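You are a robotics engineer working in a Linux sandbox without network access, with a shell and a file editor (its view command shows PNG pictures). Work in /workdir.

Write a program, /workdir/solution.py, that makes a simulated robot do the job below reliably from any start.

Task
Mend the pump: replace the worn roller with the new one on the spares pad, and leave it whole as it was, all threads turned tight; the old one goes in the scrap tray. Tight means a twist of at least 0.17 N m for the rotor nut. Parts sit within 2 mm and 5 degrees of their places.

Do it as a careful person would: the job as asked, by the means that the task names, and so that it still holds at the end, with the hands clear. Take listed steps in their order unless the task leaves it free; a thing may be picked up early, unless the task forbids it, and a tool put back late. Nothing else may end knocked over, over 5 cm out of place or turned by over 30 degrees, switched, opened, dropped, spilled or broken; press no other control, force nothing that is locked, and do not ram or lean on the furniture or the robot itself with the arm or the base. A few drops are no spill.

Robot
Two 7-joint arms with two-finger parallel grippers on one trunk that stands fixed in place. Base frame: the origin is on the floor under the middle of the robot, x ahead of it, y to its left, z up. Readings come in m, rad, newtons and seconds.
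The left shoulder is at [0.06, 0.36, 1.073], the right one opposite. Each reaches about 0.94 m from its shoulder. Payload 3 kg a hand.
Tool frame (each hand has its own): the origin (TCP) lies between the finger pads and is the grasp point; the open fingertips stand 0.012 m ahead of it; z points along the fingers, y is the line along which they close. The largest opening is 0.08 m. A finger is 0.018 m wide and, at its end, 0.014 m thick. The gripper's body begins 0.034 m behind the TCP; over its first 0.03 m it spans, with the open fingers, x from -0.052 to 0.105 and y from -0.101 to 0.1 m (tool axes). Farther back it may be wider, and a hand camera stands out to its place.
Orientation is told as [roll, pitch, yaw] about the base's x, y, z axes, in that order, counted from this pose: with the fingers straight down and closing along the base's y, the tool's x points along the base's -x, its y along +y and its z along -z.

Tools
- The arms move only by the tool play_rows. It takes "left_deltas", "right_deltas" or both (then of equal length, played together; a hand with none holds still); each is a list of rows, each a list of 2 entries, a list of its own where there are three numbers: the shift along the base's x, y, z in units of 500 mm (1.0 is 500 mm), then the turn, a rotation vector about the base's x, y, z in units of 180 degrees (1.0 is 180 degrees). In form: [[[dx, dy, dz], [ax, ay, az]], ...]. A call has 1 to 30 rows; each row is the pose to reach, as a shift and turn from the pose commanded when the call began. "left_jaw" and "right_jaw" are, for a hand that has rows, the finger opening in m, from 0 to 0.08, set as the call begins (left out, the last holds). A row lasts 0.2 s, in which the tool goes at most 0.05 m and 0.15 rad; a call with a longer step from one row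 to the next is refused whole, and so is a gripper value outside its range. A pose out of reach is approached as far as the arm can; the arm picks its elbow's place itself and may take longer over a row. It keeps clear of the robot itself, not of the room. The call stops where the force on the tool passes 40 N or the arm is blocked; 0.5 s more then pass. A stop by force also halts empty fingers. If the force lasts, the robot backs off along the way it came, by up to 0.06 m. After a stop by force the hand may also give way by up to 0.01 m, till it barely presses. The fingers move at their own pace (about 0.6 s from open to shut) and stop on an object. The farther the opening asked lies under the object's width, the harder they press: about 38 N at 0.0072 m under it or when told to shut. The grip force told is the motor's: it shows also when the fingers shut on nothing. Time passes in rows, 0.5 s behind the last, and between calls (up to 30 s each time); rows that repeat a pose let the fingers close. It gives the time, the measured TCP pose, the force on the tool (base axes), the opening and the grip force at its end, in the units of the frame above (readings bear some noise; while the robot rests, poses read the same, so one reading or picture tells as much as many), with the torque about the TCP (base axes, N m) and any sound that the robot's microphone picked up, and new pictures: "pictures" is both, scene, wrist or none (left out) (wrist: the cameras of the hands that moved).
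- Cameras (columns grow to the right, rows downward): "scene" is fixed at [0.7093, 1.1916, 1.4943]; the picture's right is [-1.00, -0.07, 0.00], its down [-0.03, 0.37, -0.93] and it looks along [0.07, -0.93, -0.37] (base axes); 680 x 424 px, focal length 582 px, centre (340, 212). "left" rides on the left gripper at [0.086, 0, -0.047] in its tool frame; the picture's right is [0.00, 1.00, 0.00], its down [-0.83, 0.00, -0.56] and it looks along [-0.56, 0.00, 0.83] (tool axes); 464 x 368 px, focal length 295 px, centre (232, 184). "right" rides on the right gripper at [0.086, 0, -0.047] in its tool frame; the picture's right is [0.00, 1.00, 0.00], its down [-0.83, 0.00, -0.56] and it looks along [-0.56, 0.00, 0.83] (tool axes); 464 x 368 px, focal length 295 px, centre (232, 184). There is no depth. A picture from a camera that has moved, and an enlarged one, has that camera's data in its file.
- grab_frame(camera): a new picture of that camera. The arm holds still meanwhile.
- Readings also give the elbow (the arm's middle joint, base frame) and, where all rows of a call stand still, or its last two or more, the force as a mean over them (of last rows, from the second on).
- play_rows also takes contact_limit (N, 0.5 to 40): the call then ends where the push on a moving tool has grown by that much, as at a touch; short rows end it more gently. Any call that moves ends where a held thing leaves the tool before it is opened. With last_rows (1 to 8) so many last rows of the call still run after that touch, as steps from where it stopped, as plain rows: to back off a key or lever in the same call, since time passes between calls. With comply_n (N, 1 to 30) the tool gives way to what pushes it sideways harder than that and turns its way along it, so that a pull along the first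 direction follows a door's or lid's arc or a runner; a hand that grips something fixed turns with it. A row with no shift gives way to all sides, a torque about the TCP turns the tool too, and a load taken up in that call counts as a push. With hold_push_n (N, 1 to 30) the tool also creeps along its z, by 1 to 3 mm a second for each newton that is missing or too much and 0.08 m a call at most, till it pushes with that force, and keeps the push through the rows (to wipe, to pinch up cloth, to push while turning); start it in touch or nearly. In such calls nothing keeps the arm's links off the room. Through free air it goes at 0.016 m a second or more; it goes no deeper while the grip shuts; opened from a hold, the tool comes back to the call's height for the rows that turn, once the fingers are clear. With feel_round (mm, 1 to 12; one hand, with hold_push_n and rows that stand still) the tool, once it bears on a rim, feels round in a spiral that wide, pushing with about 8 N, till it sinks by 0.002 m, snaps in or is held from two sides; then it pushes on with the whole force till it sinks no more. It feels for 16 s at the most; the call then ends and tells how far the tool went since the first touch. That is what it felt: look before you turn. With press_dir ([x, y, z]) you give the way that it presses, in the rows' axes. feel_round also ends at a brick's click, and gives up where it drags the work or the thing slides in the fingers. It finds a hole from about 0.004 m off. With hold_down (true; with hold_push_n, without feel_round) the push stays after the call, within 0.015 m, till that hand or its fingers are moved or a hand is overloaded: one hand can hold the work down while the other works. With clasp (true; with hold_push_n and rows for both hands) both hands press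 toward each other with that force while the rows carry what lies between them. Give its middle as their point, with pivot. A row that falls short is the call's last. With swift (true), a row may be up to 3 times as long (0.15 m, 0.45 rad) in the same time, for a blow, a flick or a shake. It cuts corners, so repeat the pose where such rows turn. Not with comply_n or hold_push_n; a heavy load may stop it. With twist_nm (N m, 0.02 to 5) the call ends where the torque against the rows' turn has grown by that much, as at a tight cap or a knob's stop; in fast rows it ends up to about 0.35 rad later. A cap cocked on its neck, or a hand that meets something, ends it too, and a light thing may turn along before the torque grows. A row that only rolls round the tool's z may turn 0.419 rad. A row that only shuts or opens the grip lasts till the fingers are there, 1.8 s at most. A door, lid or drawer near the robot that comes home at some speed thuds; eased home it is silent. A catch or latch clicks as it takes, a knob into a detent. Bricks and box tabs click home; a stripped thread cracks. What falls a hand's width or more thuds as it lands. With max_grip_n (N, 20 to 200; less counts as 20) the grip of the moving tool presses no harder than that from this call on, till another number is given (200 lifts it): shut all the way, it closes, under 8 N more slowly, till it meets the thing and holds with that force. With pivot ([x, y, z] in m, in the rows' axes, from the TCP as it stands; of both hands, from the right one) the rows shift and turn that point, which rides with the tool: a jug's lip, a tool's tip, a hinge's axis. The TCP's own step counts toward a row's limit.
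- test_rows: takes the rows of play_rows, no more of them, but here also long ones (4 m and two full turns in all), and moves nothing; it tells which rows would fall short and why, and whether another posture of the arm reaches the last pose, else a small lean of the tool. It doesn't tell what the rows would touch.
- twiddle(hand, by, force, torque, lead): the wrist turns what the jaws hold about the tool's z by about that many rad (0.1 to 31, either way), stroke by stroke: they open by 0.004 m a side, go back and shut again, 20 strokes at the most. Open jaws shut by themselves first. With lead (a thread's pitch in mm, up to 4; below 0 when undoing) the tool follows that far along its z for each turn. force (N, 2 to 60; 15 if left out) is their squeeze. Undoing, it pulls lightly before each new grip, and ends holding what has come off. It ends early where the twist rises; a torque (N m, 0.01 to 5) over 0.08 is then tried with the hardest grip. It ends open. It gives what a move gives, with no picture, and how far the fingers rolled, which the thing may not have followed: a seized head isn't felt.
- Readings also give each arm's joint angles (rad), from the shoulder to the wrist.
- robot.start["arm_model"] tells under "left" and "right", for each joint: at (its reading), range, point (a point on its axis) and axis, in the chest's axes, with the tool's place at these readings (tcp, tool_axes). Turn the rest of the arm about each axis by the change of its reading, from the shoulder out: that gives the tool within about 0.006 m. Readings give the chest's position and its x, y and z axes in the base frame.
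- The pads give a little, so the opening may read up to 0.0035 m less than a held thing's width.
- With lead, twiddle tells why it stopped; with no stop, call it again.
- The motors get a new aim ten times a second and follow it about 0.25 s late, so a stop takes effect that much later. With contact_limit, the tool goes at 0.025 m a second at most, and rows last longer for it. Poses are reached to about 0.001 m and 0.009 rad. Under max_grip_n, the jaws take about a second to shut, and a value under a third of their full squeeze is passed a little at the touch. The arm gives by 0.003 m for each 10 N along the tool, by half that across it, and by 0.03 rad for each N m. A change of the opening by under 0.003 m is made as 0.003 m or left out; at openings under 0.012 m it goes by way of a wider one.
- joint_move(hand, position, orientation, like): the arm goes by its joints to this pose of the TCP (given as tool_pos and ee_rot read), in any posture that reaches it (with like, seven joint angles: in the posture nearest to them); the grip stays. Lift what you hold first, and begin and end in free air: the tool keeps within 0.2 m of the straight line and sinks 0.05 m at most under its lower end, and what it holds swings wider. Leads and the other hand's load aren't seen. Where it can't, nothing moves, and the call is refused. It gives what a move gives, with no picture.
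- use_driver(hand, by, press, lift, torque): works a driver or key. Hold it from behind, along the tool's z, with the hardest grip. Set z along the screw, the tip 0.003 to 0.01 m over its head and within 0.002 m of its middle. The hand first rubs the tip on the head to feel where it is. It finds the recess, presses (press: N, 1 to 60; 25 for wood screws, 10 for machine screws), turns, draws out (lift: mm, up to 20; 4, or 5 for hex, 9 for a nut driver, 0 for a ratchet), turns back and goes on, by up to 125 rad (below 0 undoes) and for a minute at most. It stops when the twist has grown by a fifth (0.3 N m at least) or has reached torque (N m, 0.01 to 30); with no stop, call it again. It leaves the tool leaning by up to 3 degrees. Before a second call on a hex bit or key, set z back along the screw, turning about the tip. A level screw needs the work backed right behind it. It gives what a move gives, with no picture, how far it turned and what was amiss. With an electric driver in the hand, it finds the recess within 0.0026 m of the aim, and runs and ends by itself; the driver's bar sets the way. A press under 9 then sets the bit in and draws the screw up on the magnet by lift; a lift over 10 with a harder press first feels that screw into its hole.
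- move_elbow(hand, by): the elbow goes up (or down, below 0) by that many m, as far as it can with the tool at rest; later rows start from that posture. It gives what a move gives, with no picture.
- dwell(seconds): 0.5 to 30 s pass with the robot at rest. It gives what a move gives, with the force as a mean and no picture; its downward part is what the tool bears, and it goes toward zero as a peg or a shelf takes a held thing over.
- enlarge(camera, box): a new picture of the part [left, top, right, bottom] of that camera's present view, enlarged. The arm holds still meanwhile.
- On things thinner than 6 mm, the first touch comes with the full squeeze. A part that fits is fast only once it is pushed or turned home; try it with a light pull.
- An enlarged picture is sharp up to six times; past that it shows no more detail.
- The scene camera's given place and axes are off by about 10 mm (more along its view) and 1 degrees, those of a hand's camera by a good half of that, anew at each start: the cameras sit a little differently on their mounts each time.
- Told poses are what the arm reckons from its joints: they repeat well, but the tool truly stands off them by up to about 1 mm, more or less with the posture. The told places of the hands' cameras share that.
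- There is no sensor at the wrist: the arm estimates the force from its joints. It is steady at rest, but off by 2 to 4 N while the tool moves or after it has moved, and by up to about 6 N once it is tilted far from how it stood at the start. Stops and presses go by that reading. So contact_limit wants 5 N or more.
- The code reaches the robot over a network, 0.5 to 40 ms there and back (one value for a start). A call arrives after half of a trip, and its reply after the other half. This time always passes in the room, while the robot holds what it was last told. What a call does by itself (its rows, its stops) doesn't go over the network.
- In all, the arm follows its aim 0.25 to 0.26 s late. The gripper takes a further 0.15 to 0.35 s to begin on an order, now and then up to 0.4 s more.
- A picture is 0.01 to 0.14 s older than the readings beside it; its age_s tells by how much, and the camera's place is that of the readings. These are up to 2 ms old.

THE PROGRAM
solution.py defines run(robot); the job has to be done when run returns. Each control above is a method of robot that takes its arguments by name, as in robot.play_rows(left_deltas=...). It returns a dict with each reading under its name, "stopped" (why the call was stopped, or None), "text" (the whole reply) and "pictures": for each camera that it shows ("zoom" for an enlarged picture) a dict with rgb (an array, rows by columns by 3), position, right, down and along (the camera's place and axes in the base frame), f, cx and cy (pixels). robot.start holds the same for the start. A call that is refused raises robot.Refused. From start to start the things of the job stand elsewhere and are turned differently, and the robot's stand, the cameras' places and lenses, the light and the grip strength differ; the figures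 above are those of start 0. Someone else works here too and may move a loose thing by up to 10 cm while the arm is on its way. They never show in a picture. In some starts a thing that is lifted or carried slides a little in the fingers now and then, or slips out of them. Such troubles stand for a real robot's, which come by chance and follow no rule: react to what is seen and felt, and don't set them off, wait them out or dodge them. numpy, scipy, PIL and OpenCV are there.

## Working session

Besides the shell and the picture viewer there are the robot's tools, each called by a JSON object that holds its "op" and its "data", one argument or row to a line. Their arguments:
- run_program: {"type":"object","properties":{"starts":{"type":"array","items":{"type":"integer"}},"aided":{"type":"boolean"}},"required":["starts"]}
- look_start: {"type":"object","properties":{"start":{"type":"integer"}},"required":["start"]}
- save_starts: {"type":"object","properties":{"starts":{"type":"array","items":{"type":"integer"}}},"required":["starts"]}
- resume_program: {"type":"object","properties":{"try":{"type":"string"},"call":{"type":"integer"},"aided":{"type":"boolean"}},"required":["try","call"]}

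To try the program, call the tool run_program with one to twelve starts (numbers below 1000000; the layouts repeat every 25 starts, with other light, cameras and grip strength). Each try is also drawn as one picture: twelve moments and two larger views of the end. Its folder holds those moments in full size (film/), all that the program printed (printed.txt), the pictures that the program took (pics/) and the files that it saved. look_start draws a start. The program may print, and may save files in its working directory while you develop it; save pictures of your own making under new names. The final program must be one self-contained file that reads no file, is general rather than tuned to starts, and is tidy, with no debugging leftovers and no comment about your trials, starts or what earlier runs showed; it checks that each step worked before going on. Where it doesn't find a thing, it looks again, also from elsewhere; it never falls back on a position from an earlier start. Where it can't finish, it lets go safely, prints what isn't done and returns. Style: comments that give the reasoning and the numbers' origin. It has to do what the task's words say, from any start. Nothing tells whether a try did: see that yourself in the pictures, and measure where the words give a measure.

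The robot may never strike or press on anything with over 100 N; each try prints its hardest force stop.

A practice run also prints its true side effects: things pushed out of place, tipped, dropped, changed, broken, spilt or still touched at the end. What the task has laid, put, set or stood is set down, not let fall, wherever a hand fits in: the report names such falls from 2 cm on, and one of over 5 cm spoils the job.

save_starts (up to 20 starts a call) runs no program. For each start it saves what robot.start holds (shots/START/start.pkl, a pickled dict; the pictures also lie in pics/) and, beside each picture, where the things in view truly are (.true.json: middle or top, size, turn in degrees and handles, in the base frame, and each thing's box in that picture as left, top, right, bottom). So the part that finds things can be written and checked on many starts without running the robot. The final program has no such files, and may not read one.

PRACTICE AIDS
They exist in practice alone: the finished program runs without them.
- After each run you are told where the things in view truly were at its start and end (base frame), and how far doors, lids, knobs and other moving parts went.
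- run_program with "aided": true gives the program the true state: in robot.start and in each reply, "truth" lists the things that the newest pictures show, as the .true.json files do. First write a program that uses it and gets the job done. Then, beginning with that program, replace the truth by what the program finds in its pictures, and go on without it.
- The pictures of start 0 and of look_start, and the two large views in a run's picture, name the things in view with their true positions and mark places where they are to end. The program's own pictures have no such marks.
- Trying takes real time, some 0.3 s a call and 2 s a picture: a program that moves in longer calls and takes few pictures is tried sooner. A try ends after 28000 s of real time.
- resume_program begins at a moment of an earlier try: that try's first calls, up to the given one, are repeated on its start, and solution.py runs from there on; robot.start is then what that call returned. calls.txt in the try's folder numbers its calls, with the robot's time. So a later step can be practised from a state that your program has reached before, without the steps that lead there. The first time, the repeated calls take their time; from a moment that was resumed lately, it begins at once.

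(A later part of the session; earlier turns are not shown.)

{"op": "run_program", "data": {
  "starts": [3,23,20,24,16,48,45,49,41,73,70,78],
  "aided": true
}}

```text
start 3: the program ran to its end; ended at 64 s after 35 calls; force stops 0; side effects: none; picture: runs/012_start3/film.png
truly, at the start (base frame, m): roller middle [0.717, 0.144, 0.947], turned -90.0 degrees; roller middle [0.717, 0.096, 0.947], turned -90.0 degrees; roller middle [0.786, 0.242, 0.884], turned 120.0 degrees; rotor plate middle [0.696, 0.12, 0.969], turned -90.0 degrees; rotor nut middle [0.703, 0.12, 0.984], turned -90.0 degrees; pump guard middle [0.703, 0.12, 0.972], turned -90.0 degrees; worn roller middle [0.675, 0.12, 0.947], turned -90.0 degrees; scrap top [0.668, -0.08, 0.874], turned -90.0 degrees; scrap tray middle [0.668, -0.08, 0.882], turned -90.0 degrees; spares pad middle [0.658, 0.3, 0.871], turned -90.0 degrees; peristaltic pump middle [0.695, 0.12, 0.93], turned -90.0 degrees
truly, at the end (base frame, m): roller middle [0.717, 0.144, 0.947], turned -90.0 degrees; roller middle [0.717, 0.096, 0.947], turned -90.0 degrees; roller middle [0.801, 0.244, 0.884], turned 115.0 degrees; rotor plate middle [0.696, 0.12, 0.969], turned -90.0 degrees; rotor nut middle [0.703, 0.12, 0.984], turned -90.0 degrees; pump guard middle [0.643, 0.481, 0.922], turned -90.0 degrees; worn roller middle [0.675, 0.12, 0.947], turned -90.0 degrees; scrap top [0.668, -0.08, 0.874], turned -90.0 degrees; peristaltic pump middle [0.695, 0.12, 0.93], turned -90.0 degrees; leaflet middle [1.003, 0.267, 1.003], turned -85.0 degrees; spares pad middle [0.658, 0.3, 0.871], turned -90.0 degrees; scrap tray middle [0.668, -0.08, 0.882], turned -90.0 degrees
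g0 24.4 [  0.   0. -42.] -90.0 0 gap 0.0276 22.0   
g1 26.1 [  0.   1. -42.] -90.0 0 gap 0.0276 21.7 pop  
g2 28.4 [  0.   0. -42.] -90.0 0 gap 0.0276 22.2   
g3 30.2 [ -0.  -0. -42.] -90.0 0 gap 0.0276 21.9   
g4 33.1 [  0.   0. -42.] -90.0 0 gap 0.0276 21.5   
g5 34.4 [ -0.   0. -41.] -90.0 0 gap 0.0276 21.3   
[([0.643, 0.481, 0.922], 0)]
r0 50.2 [  0.   0. -13.] 120.0 0 gap 0.02 21.2   
r1 52.4 [  0.   1. -12.] 120.0 0 gap 0.02 21.3   
r2 55.5 [ -1.   0. -12.] -160.0 0 gap 0.02 21.3   
r3 58.4 [  0.   0. -13.] 120.0 0 gap 0.02 20.6   
r4 60.7 [ 11.   2. -26.] 115.0 0 gap 0.0172 0.1  : the held thing left the tool;  [0.798, 0.244, 0.884]
[([0.801, 0.244, 0.884], 0)]

start 23: the program ran to its end; ended at 67 s after 36 calls; force stops 0; side effects: none; picture: runs/012_start23/film.png
truly, at the start (base frame, m): roller middle [0.717, 0.144, 0.947], turned -90.0 degrees; roller middle [0.717, 0.096, 0.947], turned -90.0 degrees; roller middle [0.733, 0.246, 0.884], turned -133.0 degrees; rotor plate middle [0.696, 0.12, 0.969], turned -90.0 degrees; rotor nut middle [0.703, 0.12, 0.984], turned -90.0 degrees; pump guard middle [0.703, 0.12, 0.972], turned -90.0 degrees; worn roller middle [0.675, 0.12, 0.947], turned -90.0 degrees; scrap top [0.668, -0.08, 0.874], turned -90.0 degrees; scrap tray middle [0.668, -0.08, 0.882], turned -90.0 degrees; spares pad middle [0.658, 0.3, 0.871], turned -90.0 degrees; peristaltic pump middle [0.695, 0.12, 0.93], turned -90.0 degrees
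truly, at the end (base frame, m): roller middle [0.717, 0.144, 0.947], turned -90.0 degrees; roller middle [0.717, 0.096, 0.947], turned -90.0 degrees; roller middle [0.733, 0.246, 0.884], turned -133.0 degrees; rotor plate middle [0.696, 0.12, 0.969], turned -90.0 degrees; rotor nut middle [0.703, 0.12, 0.984], turned -90.0 degrees; pump guard middle [0.642, 0.481, 0.922], turned -90.0 degrees; worn roller middle [0.675, 0.12, 0.947], turned -90.0 degrees; scrap top [0.668, -0.08, 0.874], turned -90.0 degrees; peristaltic pump middle [0.695, 0.12, 0.93], turned -90.0 degrees; spares pad middle [0.658, 0.3, 0.871], turned -90.0 degrees; leaflet middle [0.907, 0.078, 1.003], turned -87.0 degrees; scrap tray middle [0.668, -0.08, 0.882], turned -90.0 degrees
truly, parts that move: left lab cupboard door turns from 0 (shut) to 108 (open) degrees: 0 at the start, 0 to 0 on the way, 0 at the end
g0 25.0 [ -1.   1. -43.] -90.0 0 gap 0.0278 20.0 pop  
g1 26.8 [  0.   1. -43.] -90.0 1 gap 0.0278 19.9   
g2 29.9 [  0.   1. -43.] -90.0 1 gap 0.0278 20.4   
g3 31.6 [ -1.   1. -43.] -90.0 1 gap 0.0278 19.9   
g4 34.6 [ -0.   1. -42.] -90.0 1 gap 0.0278 19.6   
g5 35.9 [ -0.   1. -43.] -90.0 1 gap 0.0278 19.9   
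[([0.642, 0.481, 0.922], 0)]
r0 51.9 [  0.   0. -13.] -133.0 0 gap 0.0203 20.7   
r1 54.0 [  1.   0. -13.] -133.0 0 gap 0.0203 20.8   
r2 57.0 [  2.   1. -13.] -53.0 0 gap 0.0203 20.0   
r3 60.0 [  0.   1. -13.] -133.0 0 gap 0.0203 20.2   
r4 62.2 [  1.   0. -13.] -133.0 0 gap 0.0203 20.0   
[([0.733, 0.246, 0.884], 0)]

start 20: the program ran to its end; ended at 64 s after 36 calls; force stops 0; side effects: none; picture: runs/012_start20/film.png
truly, at the start (base frame, m): roller middle [0.717, 0.094, 0.947], turned -90.0 degrees; roller middle [0.717, 0.046, 0.947], turned -90.0 degrees; roller middle [0.734, 0.206, 0.884], turned -14.0 degrees; rotor plate middle [0.696, 0.07, 0.969], turned -90.0 degrees; rotor nut middle [0.703, 0.07, 0.984], turned -90.0 degrees; pump guard middle [0.703, 0.07, 0.972], turned -90.0 degrees; worn roller middle [0.675, 0.07, 0.947], turned -90.0 degrees; scrap top [0.668, -0.13, 0.874], turned -90.0 degrees; spares pad middle [0.658, 0.25, 0.871], turned -90.0 degrees; peristaltic pump middle [0.695, 0.07, 0.93], turned -90.0 degrees; scrap tray middle [0.668, -0.13, 0.882], turned -90.0 degrees
truly, at the end (base frame, m): roller middle [0.717, 0.094, 0.947], turned -90.0 degrees; roller middle [0.717, 0.046, 0.947], turned -90.0 degrees; roller middle [0.734, 0.206, 0.884], turned -13.0 degrees; rotor plate middle [0.696, 0.07, 0.969], turned -90.0 degrees; rotor nut middle [0.703, 0.07, 0.984], turned -90.0 degrees; worn roller middle [0.675, 0.07, 0.947], turned -90.0 degrees; scrap top [0.668, -0.13, 0.874], turned -90.0 degrees; peristaltic pump middle [0.695, 0.07, 0.93], turned -90.0 degrees; spares pad middle [0.658, 0.25, 0.871], turned -90.0 degrees; leaflet middle [0.922, 0.033, 1.003], turned -82.0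 degrees; scrap tray middle [0.668, -0.13, 0.882], turned -90.0 degrees
truly, parts that move: left lab cupboard door turns from 0 (shut) to 108 (open) degrees: 0 at the start, 0 to 0 on the way, 0 at the end
g0 23.4 [ -0.   1. -42.] -90.0 0 gap 0.0278 20.4   
g1 25.1 [ -1.   1. -42.] -90.0 0 gap 0.0278 19.6 pop  
g2 27.4 [ -0.   1. -42.] -90.0 0 gap 0.0278 19.6   
g3 29.1 [  0.   1. -42.] -90.0 0 gap 0.0278 19.8   
g4 32.0 [ -0.   1. -42.] -90.0 0 gap 0.0278 19.8   
g5 33.3 [ -0.   1. -42.] -90.0 0 gap 0.0278 19.3   
[([0.643, 0.431, 0.922], 0)]
r0 49.0 [  1.   1. -13.] -13.0 0 gap 0.0205 20.3   
r1 51.1 [  0.   1. -13.] -13.0 0 gap 0.0205 19.7   
r2 54.0 [  1.   0. -12.] 66.0 0 gap 0.0205 19.8   
r3 57.0 [  0.   0. -12.] -13.0 0 gap 0.0205 18.8   
r4 59.1 [  0.   1. -13.] -13.0 0 gap 0.0205 19.7   
[([0.734, 0.206, 0.884], 0)]

start 24: the program ran to its end; ended at 65 s after 36 calls; force stops 0; side effects: none; picture: runs/012_start24/film.png
truly, at the start (base frame, m): roller middle [0.717, 0.044, 0.947], turned -90.0 degrees; roller middle [0.717, -0.004, 0.947], turned -90.0 degrees; roller middle [0.773, 0.141, 0.884], turned 175.0 degrees; rotor plate middle [0.696, 0.02, 0.969], turned -90.0 degrees; rotor nut middle [0.703, 0.02, 0.984], turned -90.0 degrees; pump guard middle [0.703, 0.02, 0.972], turned -90.0 degrees; worn roller middle [0.675, 0.02, 0.947], turned -90.0 degrees; scrap top [0.668, -0.18, 0.874], turned -90.0 degrees; scrap tray middle [0.668, -0.18, 0.882], turned -90.0 degrees; spares pad middle [0.658, 0.2, 0.871], turned -90.0 degrees
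truly, at the end (base frame, m): roller middle [0.717, 0.044, 0.947], turned -90.0 degrees; roller middle [0.717, -0.004, 0.947], turned -90.0 degrees; roller middle [0.773, 0.142, 0.884], turned 175.0 degrees; rotor plate middle [0.696, 0.02, 0.969], turned -90.0 degrees; rotor nut middle [0.703, 0.02, 0.984], turned -90.0 degrees; pump guard middle [0.643, 0.38, 0.922], turned -90.0 degrees; worn roller middle [0.675, 0.02, 0.947], turned -90.0 degrees; scrap top [0.668, -0.18, 0.874], turned -90.0 degrees; peristaltic pump middle [0.695, 0.02, 0.93], turned -90.0 degrees; spares pad middle [0.658, 0.2, 0.871], turned -90.0 degrees; leaflet middle [1.002, 0.121, 1.003], turned -97.0 degrees; scrap tray middle [0.668, -0.18, 0.882], turned -90.0 degrees
g0 24.1 [  0.   0. -42.] -90.0 0 gap 0.0277 21.9   
g1 25.9 [  1.  -0. -43.] -90.0 0 gap 0.0277 21.7 pop  
g2 28.2 [  0.   0. -43.] -90.0 0 gap 0.0277 21.6   
g3 30.0 [ -0.  -0. -42.] -90.0 0 gap 0.0277 21.5   
g4 33.0 [  0.  -0. -43.] -90.0 0 gap 0.0277 22.3   
g5 34.3 [ -0.  -0. -43.] -90.0 0 gap 0.0277 21.7   
[([0.643, 0.38, 0.922], 0)]
r0 50.2 [  0.   0. -13.] 175.0 0 gap 0.0199 17.8   
r1 52.4 [  0.   1. -13.] 175.0 0 gap 0.0199 18.1   
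r2 55.4 [ -0.   0. -14.] -105.0 0 gap 0.0199 18.0   
r3 58.4 [  1.   0. -14.] 175.0 0 gap 0.0199 17.6   
r4 60.5 [  0.   1. -12.] 175.0 0 gap 0.0201 17.1   
[([0.773, 0.142, 0.884], 0)]

start 16: the program ran to its end; ended at 65 s after 36 calls; force stops 0; side effects: none; picture: runs/012_start16/film.png
truly, at the start (base frame, m): roller middle [0.717, 0.044, 0.947], turned -90.0 degrees; roller middle [0.717, -0.004, 0.947], turned -90.0 degrees; roller middle [0.825, 0.15, 0.884], turned 96.0 degrees; rotor plate middle [0.696, 0.02, 0.969], turned -90.0 degrees; rotor nut middle [0.703, 0.02, 0.984], turned -90.0 degrees; pump guard middle [0.703, 0.02, 0.972], turned -90.0 degrees; worn roller middle [0.675, 0.02, 0.947], turned -90.0 degrees; scrap top [0.668, -0.18, 0.874], turned -90.0 degrees; spares pad middle [0.658, 0.2, 0.871], turned -90.0 degrees; scrap tray middle [0.668, -0.18, 0.882], turned -90.0 degrees; peristaltic pump middle [0.695, 0.02, 0.93], turned -90.0 degrees
truly, at the end (base frame, m): roller middle [0.717, 0.044, 0.947], turned -90.0 degrees; roller middle [0.717, -0.004, 0.947], turned -90.0 degrees; roller middle [0.821, 0.15, 0.884], turned 97.0 degrees; rotor plate middle [0.696, 0.02, 0.969], turned -90.0 degrees; rotor nut middle [0.703, 0.02, 0.984], turned -90.0 degrees; pump guard middle [0.643, 0.38, 0.922], turned -90.0 degrees; worn roller middle [0.675, 0.02, 0.947], turned -90.0 degrees; scrap top [0.668, -0.18, 0.874], turned -90.0 degrees; leaflet middle [0.967, 0.02, 1.003], turned -92.0 degrees; peristaltic pump middle [0.695, 0.02, 0.93], turned -90.0 degrees; spares pad middle [0.658, 0.2, 0.871], turned -90.0 degrees; scrap tray middle [0.668, -0.18, 0.882], turned -90.0 degrees
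g0 23.9 [  0.  -0. -42.] -90.0 0 gap 0.0277 16.8   
g1 25.7 [ -0.   0. -43.] -90.0 0 gap 0.0277 17.2 pop  
g2 28.0 [  0.   0. -42.] -90.0 0 gap 0.0277 16.8   
g3 29.7 [  1.   0. -42.] -90.0 0 gap 0.0277 17.1   
g4 32.7 [  0.   0. -42.] -90.0 0 gap 0.0277 16.6   
g5 34.0 [  0.   0. -42.] -90.0 0 gap 0.0277 16.8   
[([0.643, 0.38, 0.922], 0)]
r0 50.1 [  4.  -7. -26.] 96.0 0 gap 0.0175 3.0   
r1 52.3 [   6.   -7. -153.] 97.0 0 gap 0.0167 0.0   
r2 55.2 [ 177.  123. -154.] 97.0 0 gap 0.0167 0.1   
r3 58.2 [   4.   -7. -153.] 97.0 0 gap 0.0167 0.1   
r4 60.4 [  5.  -7. -29.] 97.0 0 gap 0.0167 0.1   
[([0.821, 0.15, 0.884], 0)]

start 48: the program ran to its end; ended at 65 s after 36 calls; force stops 0; side effects: none; picture: runs/012_start48/film.png
truly, at the start (base frame, m): roller middle [0.717, 0.144, 0.947], turned -90.0 degrees; roller middle [0.717, 0.096, 0.947], turned -90.0 degrees; roller middle [0.733, 0.246, 0.884], turned -133.0 degrees; rotor plate middle [0.696, 0.12, 0.969], turned -90.0 degrees; rotor nut middle [0.703, 0.12, 0.984], turned -90.0 degrees; pump guard middle [0.703, 0.12, 0.972], turned -90.0 degrees; worn roller middle [0.675, 0.12, 0.947], turned -90.0 degrees; scrap top [0.668, -0.08, 0.874], turned -90.0 degrees; scrap tray middle [0.668, -0.08, 0.882], turned -90.0 degrees; spares pad middle [0.658, 0.3, 0.871], turned -90.0 degrees
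truly, at the end (base frame, m): roller middle [0.717, 0.144, 0.947], turned -90.0 degrees; roller middle [0.717, 0.096, 0.947], turned -90.0 degrees; roller middle [0.734, 0.247, 0.884], turned -116.0 degrees; rotor plate middle [0.696, 0.12, 0.969], turned -90.0 degrees; rotor nut middle [0.703, 0.12, 0.984], turned -90.0 degrees; pump guard middle [0.643, 0.481, 0.922], turned -90.0 degrees; worn roller middle [0.675, 0.12, 0.947], turned -90.0 degrees; scrap top [0.668, -0.08, 0.874], turned -90.0 degrees; peristaltic pump middle [0.695, 0.12, 0.93], turned -90.0 degrees; spares pad middle [0.658, 0.3, 0.871], turned -90.0 degrees; leaflet middle [0.907, 0.078, 1.003], turned -87.0 degrees; scrap tray middle [0.668, -0.08, 0.882], turned -90.0 degrees
truly, parts that move: left lab cupboard door turns from 0 (shut) to 108 (open) degrees: 0 at the start, 0 to 0 on the way, 0 at the end
g0 23.9 [ -0.   0. -42.] -90.0 0 gap 0.0276 20.0   
g1 25.6 [  0.  -0. -42.] -90.0 0 gap 0.0276 19.3 pop  
g2 27.9 [ -0.  -0. -42.] -90.0 0 gap 0.0276 19.6   
g3 29.6 [ -0.  -0. -42.] -90.0 0 gap 0.0276 19.8   
g4 32.6 [ -0.  -0. -42.] -90.0 0 gap 0.0276 19.6   
g5 33.9 [ -0.  -0. -42.] -90.0 0 gap 0.0276 19.1   
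[([0.643, 0.481, 0.922], 0)]
r0 50.0 [  0.   1. -13.] -133.0 0 gap 0.0201 19.4   
r1 52.1 [  0.   1. -13.] -133.0 0 gap 0.0201 19.7   
r2 55.2 [ -0.   0. -13.] -53.0 0 gap 0.0201 19.9   
r3 58.2 [  0.   0. -13.] -116.0 0 gap 0.0205 20.1   
r4 60.3 [ -0.   0. -13.] -116.0 0 gap 0.0205 19.3   
[([0.734, 0.247, 0.884], 0)]

start 45: the program ran to its end; ended at 65 s after 36 calls; force stops 0; side effects: none; picture: runs/012_start45/film.png
truly, at the start (base frame, m): roller middle [0.717, 0.094, 0.947], turned -90.0 degrees; roller middle [0.717, 0.046, 0.947], turned -90.0 degrees; roller middle [0.734, 0.206, 0.884], turned -14.0 degrees; rotor plate middle [0.696, 0.07, 0.969], turned -90.0 degrees; rotor nut middle [0.703, 0.07, 0.984], turned -90.0 degrees; pump guard middle [0.703, 0.07, 0.972], turned -90.0 degrees; worn roller middle [0.675, 0.07, 0.947], turned -90.0 degrees; scrap top [0.668, -0.13, 0.874], turned -90.0 degrees; spares pad middle [0.658, 0.25, 0.871], turned -90.0 degrees
truly, at the end (base frame, m): roller middle [0.717, 0.094, 0.947], turned -90.0 degrees; roller middle [0.717, 0.046, 0.947], turned -90.0 degrees; roller middle [0.734, 0.206, 0.884], turned -14.0 degrees; rotor plate middle [0.696, 0.07, 0.969], turned -90.0 degrees; rotor nut middle [0.703, 0.07, 0.984], turned -90.0 degrees; worn roller middle [0.675, 0.07, 0.947], turned -90.0 degrees; scrap top [0.668, -0.13, 0.874], turned -90.0 degrees; peristaltic pump middle [0.695, 0.07, 0.93], turned -90.0 degrees; spares pad middle [0.658, 0.25, 0.871], turned -90.0 degrees; leaflet middle [0.922, 0.033, 1.003], turned -82.0 degrees; scrap tray middle [0.668, -0.13, 0.882], turned -90.0 degrees
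truly, parts that move: left lab cupboard door turns from 0 (shut) to 108 (open) degrees: 0 at the start, 0 to 0 on the way, 0 at the end
g0 23.9 [  0.   0. -42.] -90.0 0 gap 0.0277 19.7   
g1 25.7 [ -0.   0. -42.] -90.0 0 gap 0.0277 19.5 pop  
g2 28.0 [  1.   1. -42.] -90.0 0 gap 0.0277 19.6   
g3 29.7 [  0.  -0. -42.] -90.0 0 gap 0.0277 19.6   
g4 32.7 [  1.   0. -42.] -90.0 0 gap 0.0277 19.8   
g5 34.0 [ -0.   0. -42.] -90.0 0 gap 0.0277 19.7   
[([0.643, 0.43, 0.922], 0)]
r0 50.4 [ -0.   0. -13.] -14.0 0 gap 0.0205 19.4   
r1 52.5 [  0.   0. -13.] -14.0 0 gap 0.0205 19.7   
r2 55.4 [ -0.  -0. -13.] 66.0 0 gap 0.0205 19.6   
r3 58.4 [ -0.  -0. -13.] -13.0 1 gap 0.0205 19.6   
r4 60.5 [ -0.   1. -13.] -14.0 1 gap 0.0205 19.5   
[([0.734, 0.206, 0.884], 0)]

start 49: the program ran to its end; ended at 65 s after 36 calls; force stops 1, the hardest at 40 N; side effects: none; picture: runs/012_start49/film.png
truly, at the start (base frame, m): roller middle [0.717, 0.044, 0.947], turned -90.0 degrees; roller middle [0.717, -0.004, 0.947], turned -90.0 degrees; roller middle [0.773, 0.141, 0.884], turned 175.0 degrees; rotor plate middle [0.696, 0.02, 0.969], turned -90.0 degrees; rotor nut middle [0.703, 0.02, 0.984], turned -90.0 degrees; pump guard middle [0.703, 0.02, 0.972], turned -90.0 degrees; worn roller middle [0.675, 0.02, 0.947], turned -90.0 degrees; scrap top [0.668, -0.18, 0.874], turned -90.0 degrees; scrap tray middle [0.668, -0.18, 0.882], turned -90.0 degrees; spares pad middle [0.658, 0.2, 0.871], turned -90.0 degrees; peristaltic pump middle [0.695, 0.02, 0.93], turned -90.0 degrees
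truly, at the end (base frame, m): roller middle [0.717, 0.044, 0.947], turned -90.0 degrees; roller middle [0.717, -0.004, 0.947], turned -90.0 degrees; roller middle [0.774, 0.141, 0.884], turned 174.0 degrees; rotor plate middle [0.696, 0.02, 0.969], turned -90.0 degrees; rotor nut middle [0.703, 0.02, 0.984], turned -90.0 degrees; worn roller middle [0.675, 0.02, 0.947], turned -90.0 degrees; scrap top [0.668, -0.18, 0.874], turned -90.0 degrees; peristaltic pump middle [0.695, 0.02, 0.93], turned -90.0 degrees; spares pad middle [0.658, 0.2, 0.871], turned -90.0 degrees; leaflet middle [1.002, 0.121, 1.003], turned -97.0 degrees; scrap tray middle [0.668, -0.18, 0.882], turned -90.0 degrees
g0 23.8 [  0.  -0. -42.] -90.0 0 gap 0.0276 27.2 pop  
g1 25.5 [ -0.   0. -43.] -90.0 0 gap 0.0276 26.3   
g2 27.8 [ -0.  -0. -43.] -90.0 0 gap 0.0276 26.8   
g3 29.6 [  0.   0. -43.] -90.0 0 gap 0.0276 26.4   
g4 32.5 [  1.  -1. -43.] -90.0 0 gap 0.0276 25.9   
g5 33.8 [  0.   0. -42.] -90.0 0 gap 0.0276 27.7   
[([0.643, 0.38, 0.922], 0)]
r0 49.7 [ -0.   0. -13.] 175.0 0 gap 0.02 22.4   
r1 51.8 [ -0.  -0. -13.] 175.0 0 gap 0.02 22.0   
r2 54.8 [  0.  -0. -13.] -105.0 0 gap 0.02 22.6   
r3 57.7 [ -1.   0. -13.] 175.0 0 gap 0.02 23.0   
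r4 59.8 [ -0.   0. -13.] 174.0 0 gap 0.02 22.4   
[([0.774, 0.141, 0.884], 0)]

start 41: the program ran to its end; ended at 63 s after 36 calls; force stops 0; side effects: none; picture: runs/012_start41/film.png
truly, at the start (base frame, m): roller middle [0.717, 0.044, 0.947], turned -90.0 degrees; roller middle [0.717, -0.004, 0.947], turned -90.0 degrees; roller middle [0.825, 0.15, 0.884], turned 96.0 degrees; rotor plate middle [0.696, 0.02, 0.969], turned -90.0 degrees; rotor nut middle [0.703, 0.02, 0.984], turned -90.0 degrees; pump guard middle [0.703, 0.02, 0.972], turned -90.0 degrees; worn roller middle [0.675, 0.02, 0.947], turned -90.0 degrees; scrap top [0.668, -0.18, 0.874], turned -90.0 degrees; scrap tray middle [0.668, -0.18, 0.882], turned -90.0 degrees
truly, at the end (base frame, m): roller middle [0.717, 0.044, 0.947], turned -90.0 degrees; roller middle [0.717, -0.004, 0.947], turned -90.0 degrees; roller middle [0.821, 0.149, 0.884], turned 97.0 degrees; rotor plate middle [0.696, 0.02, 0.969], turned -90.0 degrees; rotor nut middle [0.703, 0.02, 0.984], turned -90.0 degrees; pump guard middle [0.644, 0.38, 0.922], turned -90.0 degrees; worn roller middle [0.675, 0.02, 0.947], turned -90.0 degrees; scrap top [0.668, -0.18, 0.874], turned -90.0 degrees; leaflet middle [0.967, 0.02, 1.003], turned -92.0 degrees; peristaltic pump middle [0.695, 0.02, 0.93], turned -90.0 degrees; spares pad middle [0.658, 0.2, 0.871], turned -90.0 degrees; scrap tray middle [0.668, -0.18, 0.882], turned -90.0 degrees
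g0 23.4 [  0.   0. -42.] -90.0 0 gap 0.0278 22.5   
g1 25.2 [  0.   0. -42.] -90.0 0 gap 0.0278 23.2 pop  
g2 27.5 [  1.   0. -42.] -90.0 0 gap 0.0278 22.5   
g3 29.2 [  0.   0. -42.] -90.0 0 gap 0.0278 23.1   
g4 32.1 [  0.   0. -42.] -90.0 0 gap 0.0278 23.2   
g5 33.4 [ -0.  -0. -42.] -90.0 0 gap 0.0278 23.1   
[([0.644, 0.38, 0.922], 0)]
r0 49.1 [  4.  -9. -26.] 96.0 0 gap 0.0169 1.5   
r1 51.2 [   5.   -8. -153.] 96.0 0 gap 0.0166 0.1   
r2 54.1 [ 177.  122. -153.] 96.0 0 gap 0.0166 0.1   
r3 57.0 [   5.   -9. -153.] 96.0 0 gap 0.0166 0.1   
r4 59.2 [  5.  -8. -28.] 96.0 0 gap 0.0166 0.0   
[([0.821, 0.149, 0.884], 0)]

start 73: the program ran to its end; ended at 65 s after 36 calls; force stops 0; side effects: none; picture: runs/012_start73/film.png
truly, at the start (base frame, m): roller middle [0.717, 0.144, 0.947], turned -90.0 degrees; roller middle [0.717, 0.096, 0.947], turned -90.0 degrees; roller middle [0.733, 0.246, 0.884], turned -133.0 degrees; rotor plate middle [0.696, 0.12, 0.969], turned -90.0 degrees; rotor nut middle [0.703, 0.12, 0.984], turned -90.0 degrees; pump guard middle [0.703, 0.12, 0.972], turned -90.0 degrees; worn roller middle [0.675, 0.12, 0.947], turned -90.0 degrees; scrap top [0.668, -0.08, 0.874], turned -90.0 degrees; scrap tray middle [0.668, -0.08, 0.882], turned -90.0 degrees; spares pad middle [0.658, 0.3, 0.871], turned -90.0 degrees; peristaltic pump middle [0.695, 0.12, 0.93], turned -90.0 degrees
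truly, at the end (base frame, m): roller middle [0.717, 0.144, 0.947], turned -90.0 degrees; roller middle [0.717, 0.096, 0.947], turned -90.0 degrees; roller middle [0.733, 0.246, 0.884], turned -133.0 degrees; rotor plate middle [0.696, 0.12, 0.969], turned -90.0 degrees; rotor nut middle [0.703, 0.12, 0.984], turned -90.0 degrees; pump guard middle [0.643, 0.48, 0.922], turned -90.0 degrees; worn roller middle [0.675, 0.12, 0.947], turned -90.0 degrees; scrap top [0.668, -0.08, 0.874], turned -90.0 degrees; peristaltic pump middle [0.695, 0.12, 0.93], turned -90.0 degrees; spares pad middle [0.658, 0.3, 0.871], turned -90.0 degrees; leaflet middle [0.907, 0.078, 1.003], turned -87.0 degrees; scrap tray middle [0.668, -0.08, 0.882], turned -90.0 degrees
truly, parts that move: left lab cupboard door turns from 0 (shut) to 108 (open) degrees: 0 at the start, 0 to 0 on the way, 0 at the end
g0 24.1 [  0.   0. -42.] -90.0 0 gap 0.0278 20.4   
g1 25.8 [  0.   0. -43.] -90.0 0 gap 0.0278 20.4 pop  
g2 28.1 [  0.   0. -42.] -90.0 0 gap 0.0278 20.1   
g3 29.9 [ -0.   1. -43.] -90.0 0 gap 0.0278 20.3   
g4 32.8 [ -0.  -0. -42.] -90.0 0 gap 0.0278 20.7   
g5 34.1 [ -0.   0. -42.] -90.0 0 gap 0.0278 19.3   
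[([0.643, 0.48, 0.922], 0)]
r0 50.4 [ -0.  -0. -13.] -133.0 0 gap 0.0202 20.1   
r1 52.6 [  0.  -1. -13.] -133.0 0 gap 0.0202 20.1   
r2 55.6 [  0.   1. -13.] -53.0 0 gap 0.0202 20.1   
r3 58.6 [ -0.   1. -13.] -133.0 0 gap 0.0202 20.7   
r4 60.7 [ -0.   0. -13.] -133.0 0 gap 0.0202 19.7   
[([0.733, 0.246, 0.884], 0)]

start 70: the program ran to its end; ended at 66 s after 36 calls; force stops 0; side effects: none; picture: runs/012_start70/film.png
truly, at the start (base frame, m): roller middle [0.717, 0.094, 0.947], turned -90.0 degrees; roller middle [0.717, 0.046, 0.947], turned -90.0 degrees; roller middle [0.734, 0.206, 0.884], turned -14.0 degrees; rotor plate middle [0.696, 0.07, 0.969], turned -90.0 degrees; rotor nut middle [0.703, 0.07, 0.984], turned -90.0 degrees; pump guard middle [0.703, 0.07, 0.972], turned -90.0 degrees; worn roller middle [0.675, 0.07, 0.947], turned -90.0 degrees; scrap top [0.668, -0.13, 0.874], turned -90.0 degrees; scrap tray middle [0.668, -0.13, 0.882], turned -90.0 degrees
truly, at the end (base frame, m): roller middle [0.717, 0.094, 0.947], turned -90.0 degrees; roller middle [0.717, 0.046, 0.947], turned -90.0 degrees; roller middle [0.734, 0.206, 0.884], turned 4.0 degrees; rotor plate middle [0.696, 0.07, 0.969], turned -90.0 degrees; rotor nut middle [0.703, 0.07, 0.984], turned -90.0 degrees; worn roller middle [0.675, 0.07, 0.947], turned -90.0 degrees; scrap top [0.668, -0.13, 0.874], turned -90.0 degrees; peristaltic pump middle [0.695, 0.07, 0.93], turned -90.0 degrees; spares pad middle [0.658, 0.25, 0.871], turned -90.0 degrees; leaflet middle [0.922, 0.033, 1.003], turned -82.0 degrees; scrap tray middle [0.668, -0.13, 0.882], turned -90.0 degrees
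truly, parts that move: left lab cupboard door turns from 0 (shut) to 108 (open) degrees: 0 at the start, 0 to 0 on the way, 0 at the end
g0 24.5 [  0.  -0. -42.] -90.0 0 gap 0.0277 23.5   
g1 26.2 [  0.  -0. -42.] -90.0 0 gap 0.0277 23.4 pop  
g2 28.5 [ -0.   0. -42.] -90.0 0 gap 0.0277 23.9   
g3 30.3 [ -1.   0. -42.] -90.0 0 gap 0.0277 24.3   
g4 33.2 [  0.  -0. -42.] -90.0 0 gap 0.0277 23.7   
g5 34.6 [  1.  -0. -42.] -90.0 0 gap 0.0277 23.5   
[([0.644, 0.43, 0.922], 0)]
r0 50.6 [  0.   1. -13.] -14.0 0 gap 0.0205 19.9   
r1 52.8 [ -0.   0. -13.] -14.0 0 gap 0.0205 19.5   
r2 55.7 [ -0.  -1. -14.] 84.0 0 gap 0.0205 20.6   
r3 58.7 [  0.   1. -13.] 5.0 0 gap 0.0205 20.5   
r4 60.9 [  0.   1. -14.] 4.0 0 gap 0.0205 20.3   
[([0.734, 0.206, 0.884], 0)]

start 78: the program ran to its end; ended at 66 s after 36 calls; force stops 1, the hardest at 40 N; side effects: none; picture: runs/012_start78/film.png
truly, at the start (base frame, m): roller middle [0.717, 0.144, 0.947], turned -90.0 degrees; roller middle [0.717, 0.096, 0.947], turned -90.0 degrees; roller middle [0.786, 0.242, 0.884], turned 120.0 degrees; rotor plate middle [0.696, 0.12, 0.969], turned -90.0 degrees; rotor nut middle [0.703, 0.12, 0.984], turned -90.0 degrees; pump guard middle [0.703, 0.12, 0.972], turned -90.0 degrees; worn roller middle [0.675, 0.12, 0.947], turned -90.0 degrees; scrap top [0.668, -0.08, 0.874], turned -90.0 degrees; scrap tray middle [0.668, -0.08, 0.882], turned -90.0 degrees; spares pad middle [0.658, 0.3, 0.871], turned -90.0 degrees; peristaltic pump middle [0.695, 0.12, 0.93], turned -90.0 degrees
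truly, at the end (base frame, m): roller middle [0.717, 0.144, 0.947], turned -90.0 degrees; roller middle [0.717, 0.096, 0.947], turned -90.0 degrees; roller middle [0.786, 0.242, 0.884], turned 119.0 degrees; rotor plate middle [0.696, 0.12, 0.969], turned -90.0 degrees; rotor nut middle [0.703, 0.12, 0.984], turned -90.0 degrees; pump guard middle [0.643, 0.481, 0.922], turned -90.0 degrees; worn roller middle [0.675, 0.12, 0.947], turned -90.0 degrees; scrap top [0.668, -0.08, 0.874], turned -90.0 degrees; peristaltic pump middle [0.695, 0.12, 0.93], turned -90.0 degrees; leaflet middle [1.003, 0.267, 1.003], turned -85.0 degrees; spares pad middle [0.658, 0.3, 0.871], turned -90.0 degrees; scrap tray middle [0.668, -0.08, 0.882], turned -90.0 degrees
g0 25.0 [  0.   0. -42.] -90.0 0 gap 0.0277 21.4   
g1 26.7 [  1.   0. -43.] -90.0 0 gap 0.0277 21.1 pop  
g2 29.0 [ -0.   0. -43.] -90.0 0 gap 0.0277 22.4   
g3 30.7 [  1.  -0. -42.] -90.0 0 gap 0.0277 21.7   
g4 33.7 [  0.   0. -42.] -90.0 0 gap 0.0277 22.1   
g5 35.0 [ -0.   0. -42.] -90.0 0 gap 0.0277 21.2   
[([0.643, 0.481, 0.922], 0)]
r0 51.0 [  0.  -0. -13.] 120.0 0 gap 0.0202 21.8   
r1 53.1 [ -0.   0. -13.] 120.0 0 gap 0.0202 21.4   
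r2 56.0 [  0.  -0. -13.] -160.0 0 gap 0.0202 21.2   
r3 59.0 [  0.   0. -13.] 120.0 0 gap 0.0202 21.4   
r4 61.1 [  0.   1. -13.] 120.0 0 gap 0.0202 21.1   
[([0.786, 0.242, 0.884], 0)]
```

```bash
cd /workdir; ls runs/012_start49; python3 -c "
import pickle
for s in (49,78,16):
    D=pickle.load(open(f'runs/012_start{s}/data.pkl','rb'))
    prev=None
    for d in D:
        r=d['read']
        if 't' in r:
            st=r.get('stops so far')
            if st!=prev or r['stopped'] or d['tag']=='r0': print(s,d['tag'],r['t'],r['left_tool_pos'],r['left_ee_rot'],r['left_wrist_force'],r['left_joint angles'],st,r['stopped'], [l for l in r['text'].split('\n') if 'short' in l or 'reach' in l])
            prev=st
    print([ (t['centre'],t['size'],t['yaw'],t['tilt']) for d in D for t in d['truth'] if t['name']=='leaflet'][:1])
"; python3 - <<'EOF'
import pickle
from PIL import Image
D=pickle.load(open('/workdir/runs/012_start49/data.pkl','rb'))
ims=[d for d in D if d['tag'] in('cal','knob','knobz','nutz','rollerz','rheldz')]
m=Image.new('RGB',(464*4,368*3))
for k,d in enumerate(ims): m.paste(Image.fromarray(d['pic']['rgb']),((k%4)*464,(k//4)*368))
m.save('/workdir/dev/m.png')
EOF
```

```text
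calls.txt
data.pkl
film
film.png
pics
printed.txt
solution.py
49 g0 23.8 [0.7025, 0.0202, 1.0143] [0.0, 0.002, 0.0] [0.4, -1.2, 0.4] [0.394, 0.625, 0.127, 1.316, -0.079, 1.208, 0.525] 1, the hardest at 40 N None []
49 r0 49.7 [0.7734, 0.141, 0.8974] [-0.002, -0.002, -1.396] [-0.1, -0.9, 1.1] [0.124, 0.829, 0.248, 1.292, -0.208, 1.045, -0.998] 1, the hardest at 40 N None []
[([1.002, 0.121, 1.003], [0.42, 0.193, 0.265], -97.0, 0)]
78 g0 25.0 [0.7027, 0.1199, 1.0144] [-0.002, 0.0, 0.004] [-0.4, -0.8, -0.4] [0.283, 0.473, 0.091, 1.559, -0.045, 1.112, 0.387] 1, the hardest at 40 N None []
78 r0 51.0 [0.7859, 0.2421, 0.8973] [-0.002, 0.007, -1.396] [-0.1, 0.2, -1.3] [0.019, 0.785, 0.195, 1.361, -0.168, 1.016, -1.148] 1, the hardest at 40 N None []
[([1.003, 0.267, 1.003], [0.42, 0.193, 0.265], -85.0, 0)]
16 r0 50.1 [0.8149, 0.1562, 0.9099] [0.007, 0.0, -1.29] [3.0, 0.2, 8.4] [0.178, 0.969, 0.154, 0.997, -0.141, 1.18, -0.97] None None []
[([0.967, 0.02, 1.003], [0.42, 0.193, 0.265], -92.0, 0)]
```

View /workdir/dev/m.png

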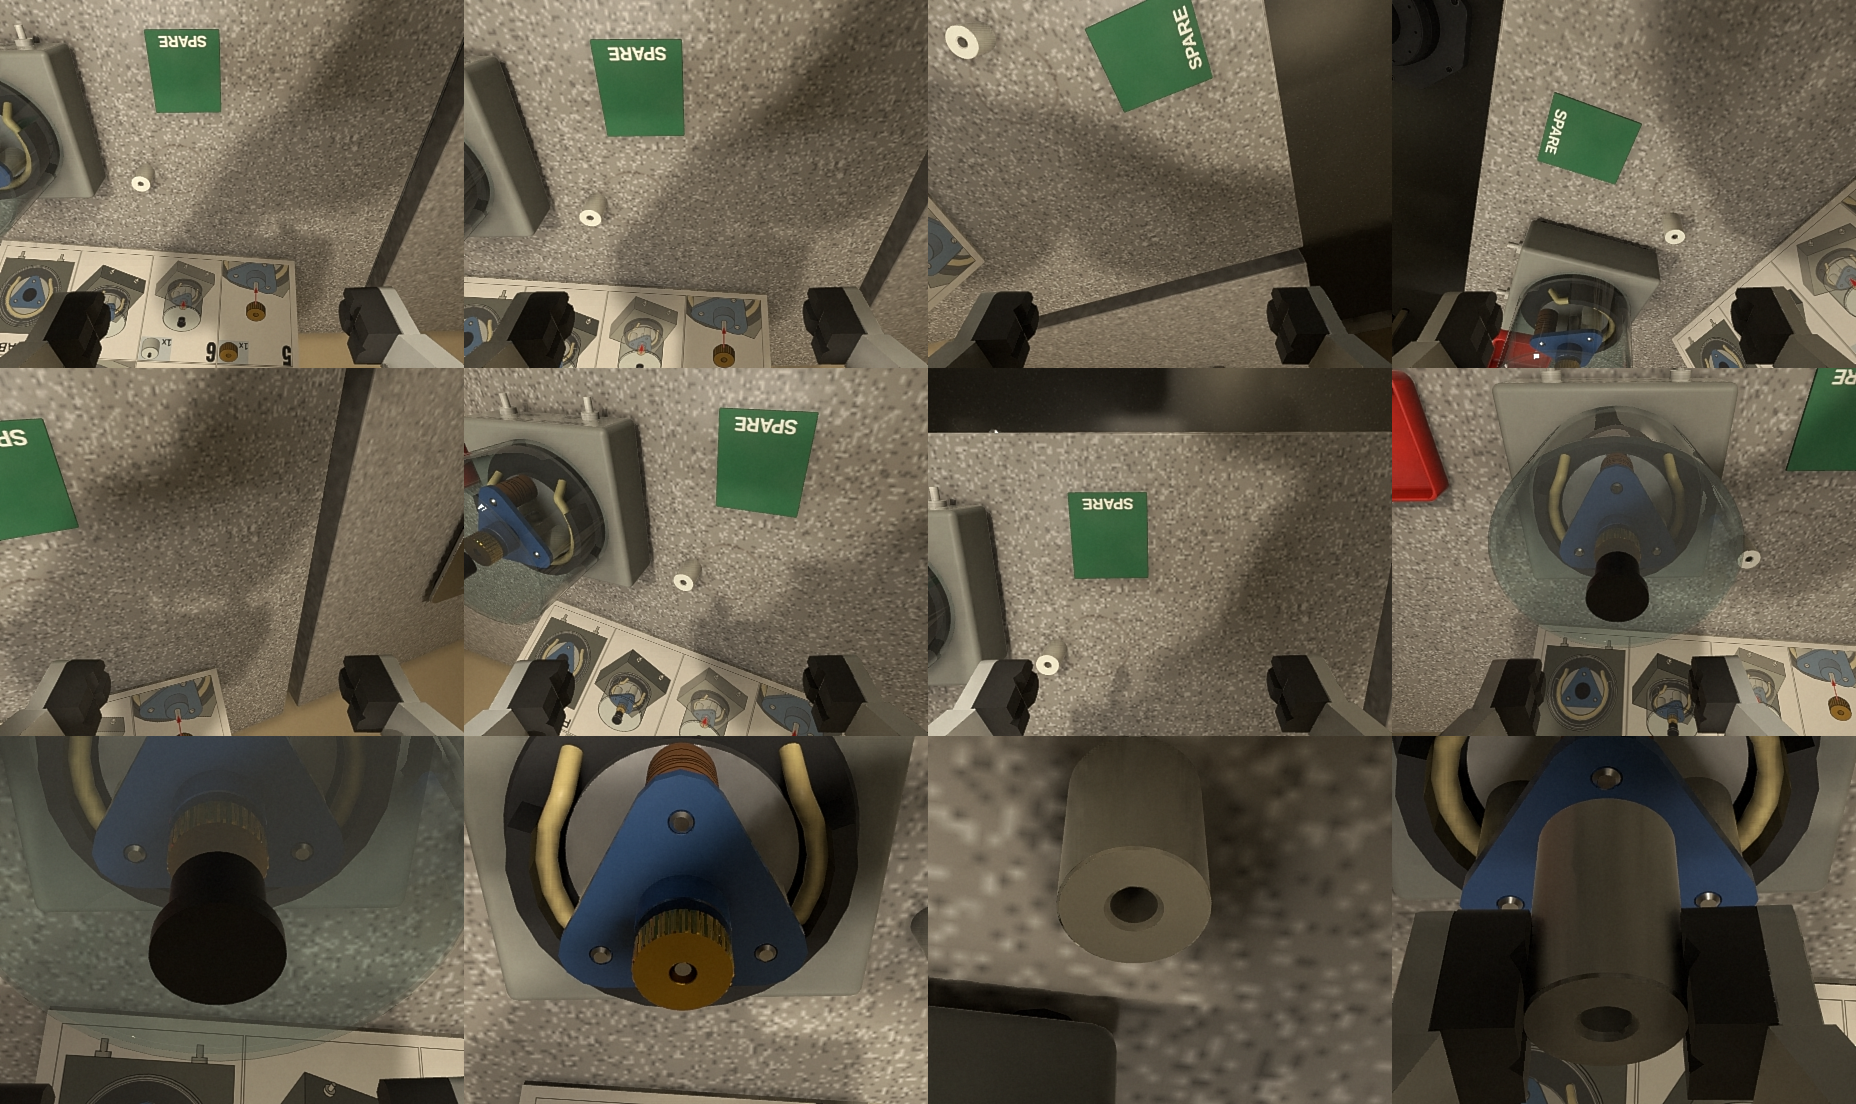

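```bash
cd /workdir; cat > dev/vis0.py <<'EOF'
import cv2
import numpy as np
from scipy.optimize import least_squares
from scipy.spatial.transform import Rotation as Rot

class View:
    def __init__(self, picture, mount=np.zeros(6)):
        self.picture = picture
        self.rgb = np.asarray(picture["rgb"], np.float32)
        told = np.column_stack([picture[k] for k in ("right", "down", "along")])
        u, _, vt = np.linalg.svd(told)
        self.told_axes, self.told_place = u @ vt, np.array(picture["position"], float)
        self.f = picture["f"]
        self.centre = np.array([picture["cx"], picture["cy"]]) - 0.5
        self.set_mount(mount)
    def set_mount(self, mount):
        self.place = self.told_place + self.told_axes @ mount[:3]
        self.axes = self.told_axes @ Rot.from_rotvec(mount[3:6]).as_matrix()
    def project(self, points):
        local = (np.asarray(points) - self.place) @ self.axes
        return self.centre + self.f * local[..., :2] / np.maximum(local[..., 2:], 1e-3)
    def on_level(self, pixels, z):
        flat = (np.asarray(pixels, float) - self.centre) / self.f
        rays = np.concatenate([flat, np.ones_like(flat[..., :1])], -1) @ self.axes.T
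        return self.place + rays * (z - self.place[2]) / np.minimum(rays[..., 2:], -1e-3)
    def plan(self, image, origin, shape, cell, z, border=0):
        """top view: rows along x, columns along y"""
        K = np.array([[self.f, 0, self.centre[0]], [0, self.f, self.centre[1]], [0, 0, 1]])
        M = np.array([[0, cell, origin[0] - self.place[0]], [cell, 0, origin[1] - self.place[1]], [0, 0, z - self.place[2]]])
        return cv2.warpPerspective(image, K @ self.axes.T @ M, shape[::-1], flags=cv2.INTER_LINEAR | cv2.WARP_INVERSE_MAP, borderValue=border)

def blur(a, s): return cv2.GaussianBlur(a, (0, 0), s)

def grain(view, origin, shape, cell, z):
    log = np.log(view.rgb.sum(2) + 12)
    ok = np.zeros(log.shape, np.float32); ok[2:265, 2:-2] = 1
    flat = view.plan(log, origin, shape, cell, z)
    ok = view.plan(ok, origin, shape, cell, z) > 0.99
    band = blur(flat, 0.8) - blur(flat, 3.0)
    ok = cv2.erode(ok.astype(np.uint8), np.ones((9, 9))) > 0
    band /= np.sqrt(blur(band ** 2, 5) + 1e-4)
    return band * ok, ok

def matches(a, b, reach, half=16, step=24):
    (ia, oa), (ib, ob) = a, b
    out = []
    m = half + reach
    for r in range(m, ia.shape[0] - m, step):
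        for c in range(m, ia.shape[1] - m, step):
            if not (oa[r - half:r + half, c - half:c + half].all() and ob[r - half:r + half, c - half:c + half].all()): continue
            s = cv2.matchTemplate(ib[r - m:r + m, c - m:c + m], ia[r - half:r + half, c - half:c + half], cv2.TM_CCOEFF_NORMED)
            _, best, _, (j, i) = cv2.minMaxLoc(s)
            if best < 0.55 or not (0 < i < 2 * reach and 0 < j < 2 * reach): continue
            cr, cc = 2 * best - s[i - 1, j] - s[i + 1, j], 2 * best - s[i, j - 1] - s[i, j + 1]
            if min(cr, cc) < 0.04: continue
            out.append([r, c, r + i - reach + (s[i + 1, j] - s[i - 1, j]) / (2 * cr), c + j - reach + (s[i, j + 1] - s[i, j - 1]) / (2 * cc)])
    return np.array(out).reshape(-1, 4)

def calibrate(pics, middle, z, usef=False):
    views = [View(p) for p in pics]
    cell, shape = 0.001, (400, 440)
    origin = np.array(middle) - np.array(shape) * cell / 2
    x = np.r_[np.zeros(6), z]
    for reach in (22, 5):
        G = [grain(v, origin, shape, cell, x[6]) for v in views]
        pairs = []
        for i in range(len(views)):
            for j in range(i):
                if reach > 10 and j > 1: continue
                m = matches(G[i], G[j], reach)
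                if len(m):
                    w = lambda rc: np.c_[origin + rc * cell, np.full(len(rc), x[6])]
                    pairs.append((i, j, views[i].project(w(m[:, :2])), views[j].project(w(m[:, 2:]))))
        def res(x):
            for v in views: v.set_mount(x)
            e = [(views[i].on_level(a, x[6]) - views[j].on_level(b, x[6]))[:, :2].ravel() / 0.0003 for i, j, a, b in pairs]
            return np.concatenate(e + [x[:3] / 0.006, x[3:6] / 0.012])
        if reach > 10: x = least_squares(res, x, loss="soft_l1", x_scale=0.01).x
        x = least_squares(res, x, loss="cauchy", x_scale=0.01).x
        r = res(x)
    return x, len(r) // 2, np.median(abs(r)) * 0.3
EOF
cat > dev/t_cal.py <<'EOF'
import pickle,sys,time,glob
sys.path.insert(0,'dev')
from vis0 import *
np.set_printoptions(precision=2,suppress=True,linewidth=150)
for s in [3, 23, 20, 24, 16, 48, 45, 49, 41, 73, 70, 78]:
    D=pickle.load(open(f'runs/012_start{s}/data.pkl','rb'))
    cal=[d for d in D if d['tag']=='cal']
    mid=np.array(cal[1]['read']['left_tool_pos'][:2])+[0.02,0]
    t=time.time()
    for sel in ([0,1,2,3,4,5,6],):
        x,n,e=calibrate([cal[i]['pic'] for i in sel],mid,0.87)
        print(s,x[:3]*1000,np.degrees(x[3:6]),'z %.4f'%x[6],n,'%.3f'%e,'%.1fs'%(time.time()-t))
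EOF
python3 dev/t_cal.py
```

```text
3 [-2.14 -4.53  2.34] [ 0.06 -0.47  0.45] z 0.8686 1441 0.284 0.6s
23 [1.99 1.22 4.77] [ 0.16 -0.41 -0.01] z 0.8726 1395 0.132 0.6s
20 [ 0.96 -2.8  10.5 ] [ 0.26 -0.41  0.2 ] z 0.8683 1303 0.119 0.5s
24 [-0.38  4.44 18.56] [ 0.07  0.07 -0.23] z 0.8717 1297 0.165 0.5s
16 [-1.81 -2.72 -3.31] [ 0.34 -0.14 -0.21] z 0.8705 1487 0.158 0.6s
48 [-3.12  7.27  1.17] [ 0.33 -0.46  0.13] z 0.8680 1446 0.080 0.5s
45 [ 8.09  5.4  -2.51] [ 0.08 -0.08 -0.17] z 0.8723 1452 0.209 0.6s
49 [ 1.81 -1.55 -3.46] [0.1  0.69 0.6 ] z 0.8704 1489 0.077 0.5s
41 [-2.58  2.79 -2.65] [-0.03  0.6  -0.04] z 0.8692 1515 0.126 0.5s
73 [-7.54 -2.22 -6.26] [-0.3  -0.17 -0.13] z 0.8704 1453 0.101 0.5s
70 [ 2.06 -3.02 11.96] [0.01 0.74 0.5 ] z 0.8701 1308 0.138 0.5s
78 [-1.26  0.38 15.4 ] [-0.3   0.12  0.15] z 0.8693 1367 0.070 0.5s
```

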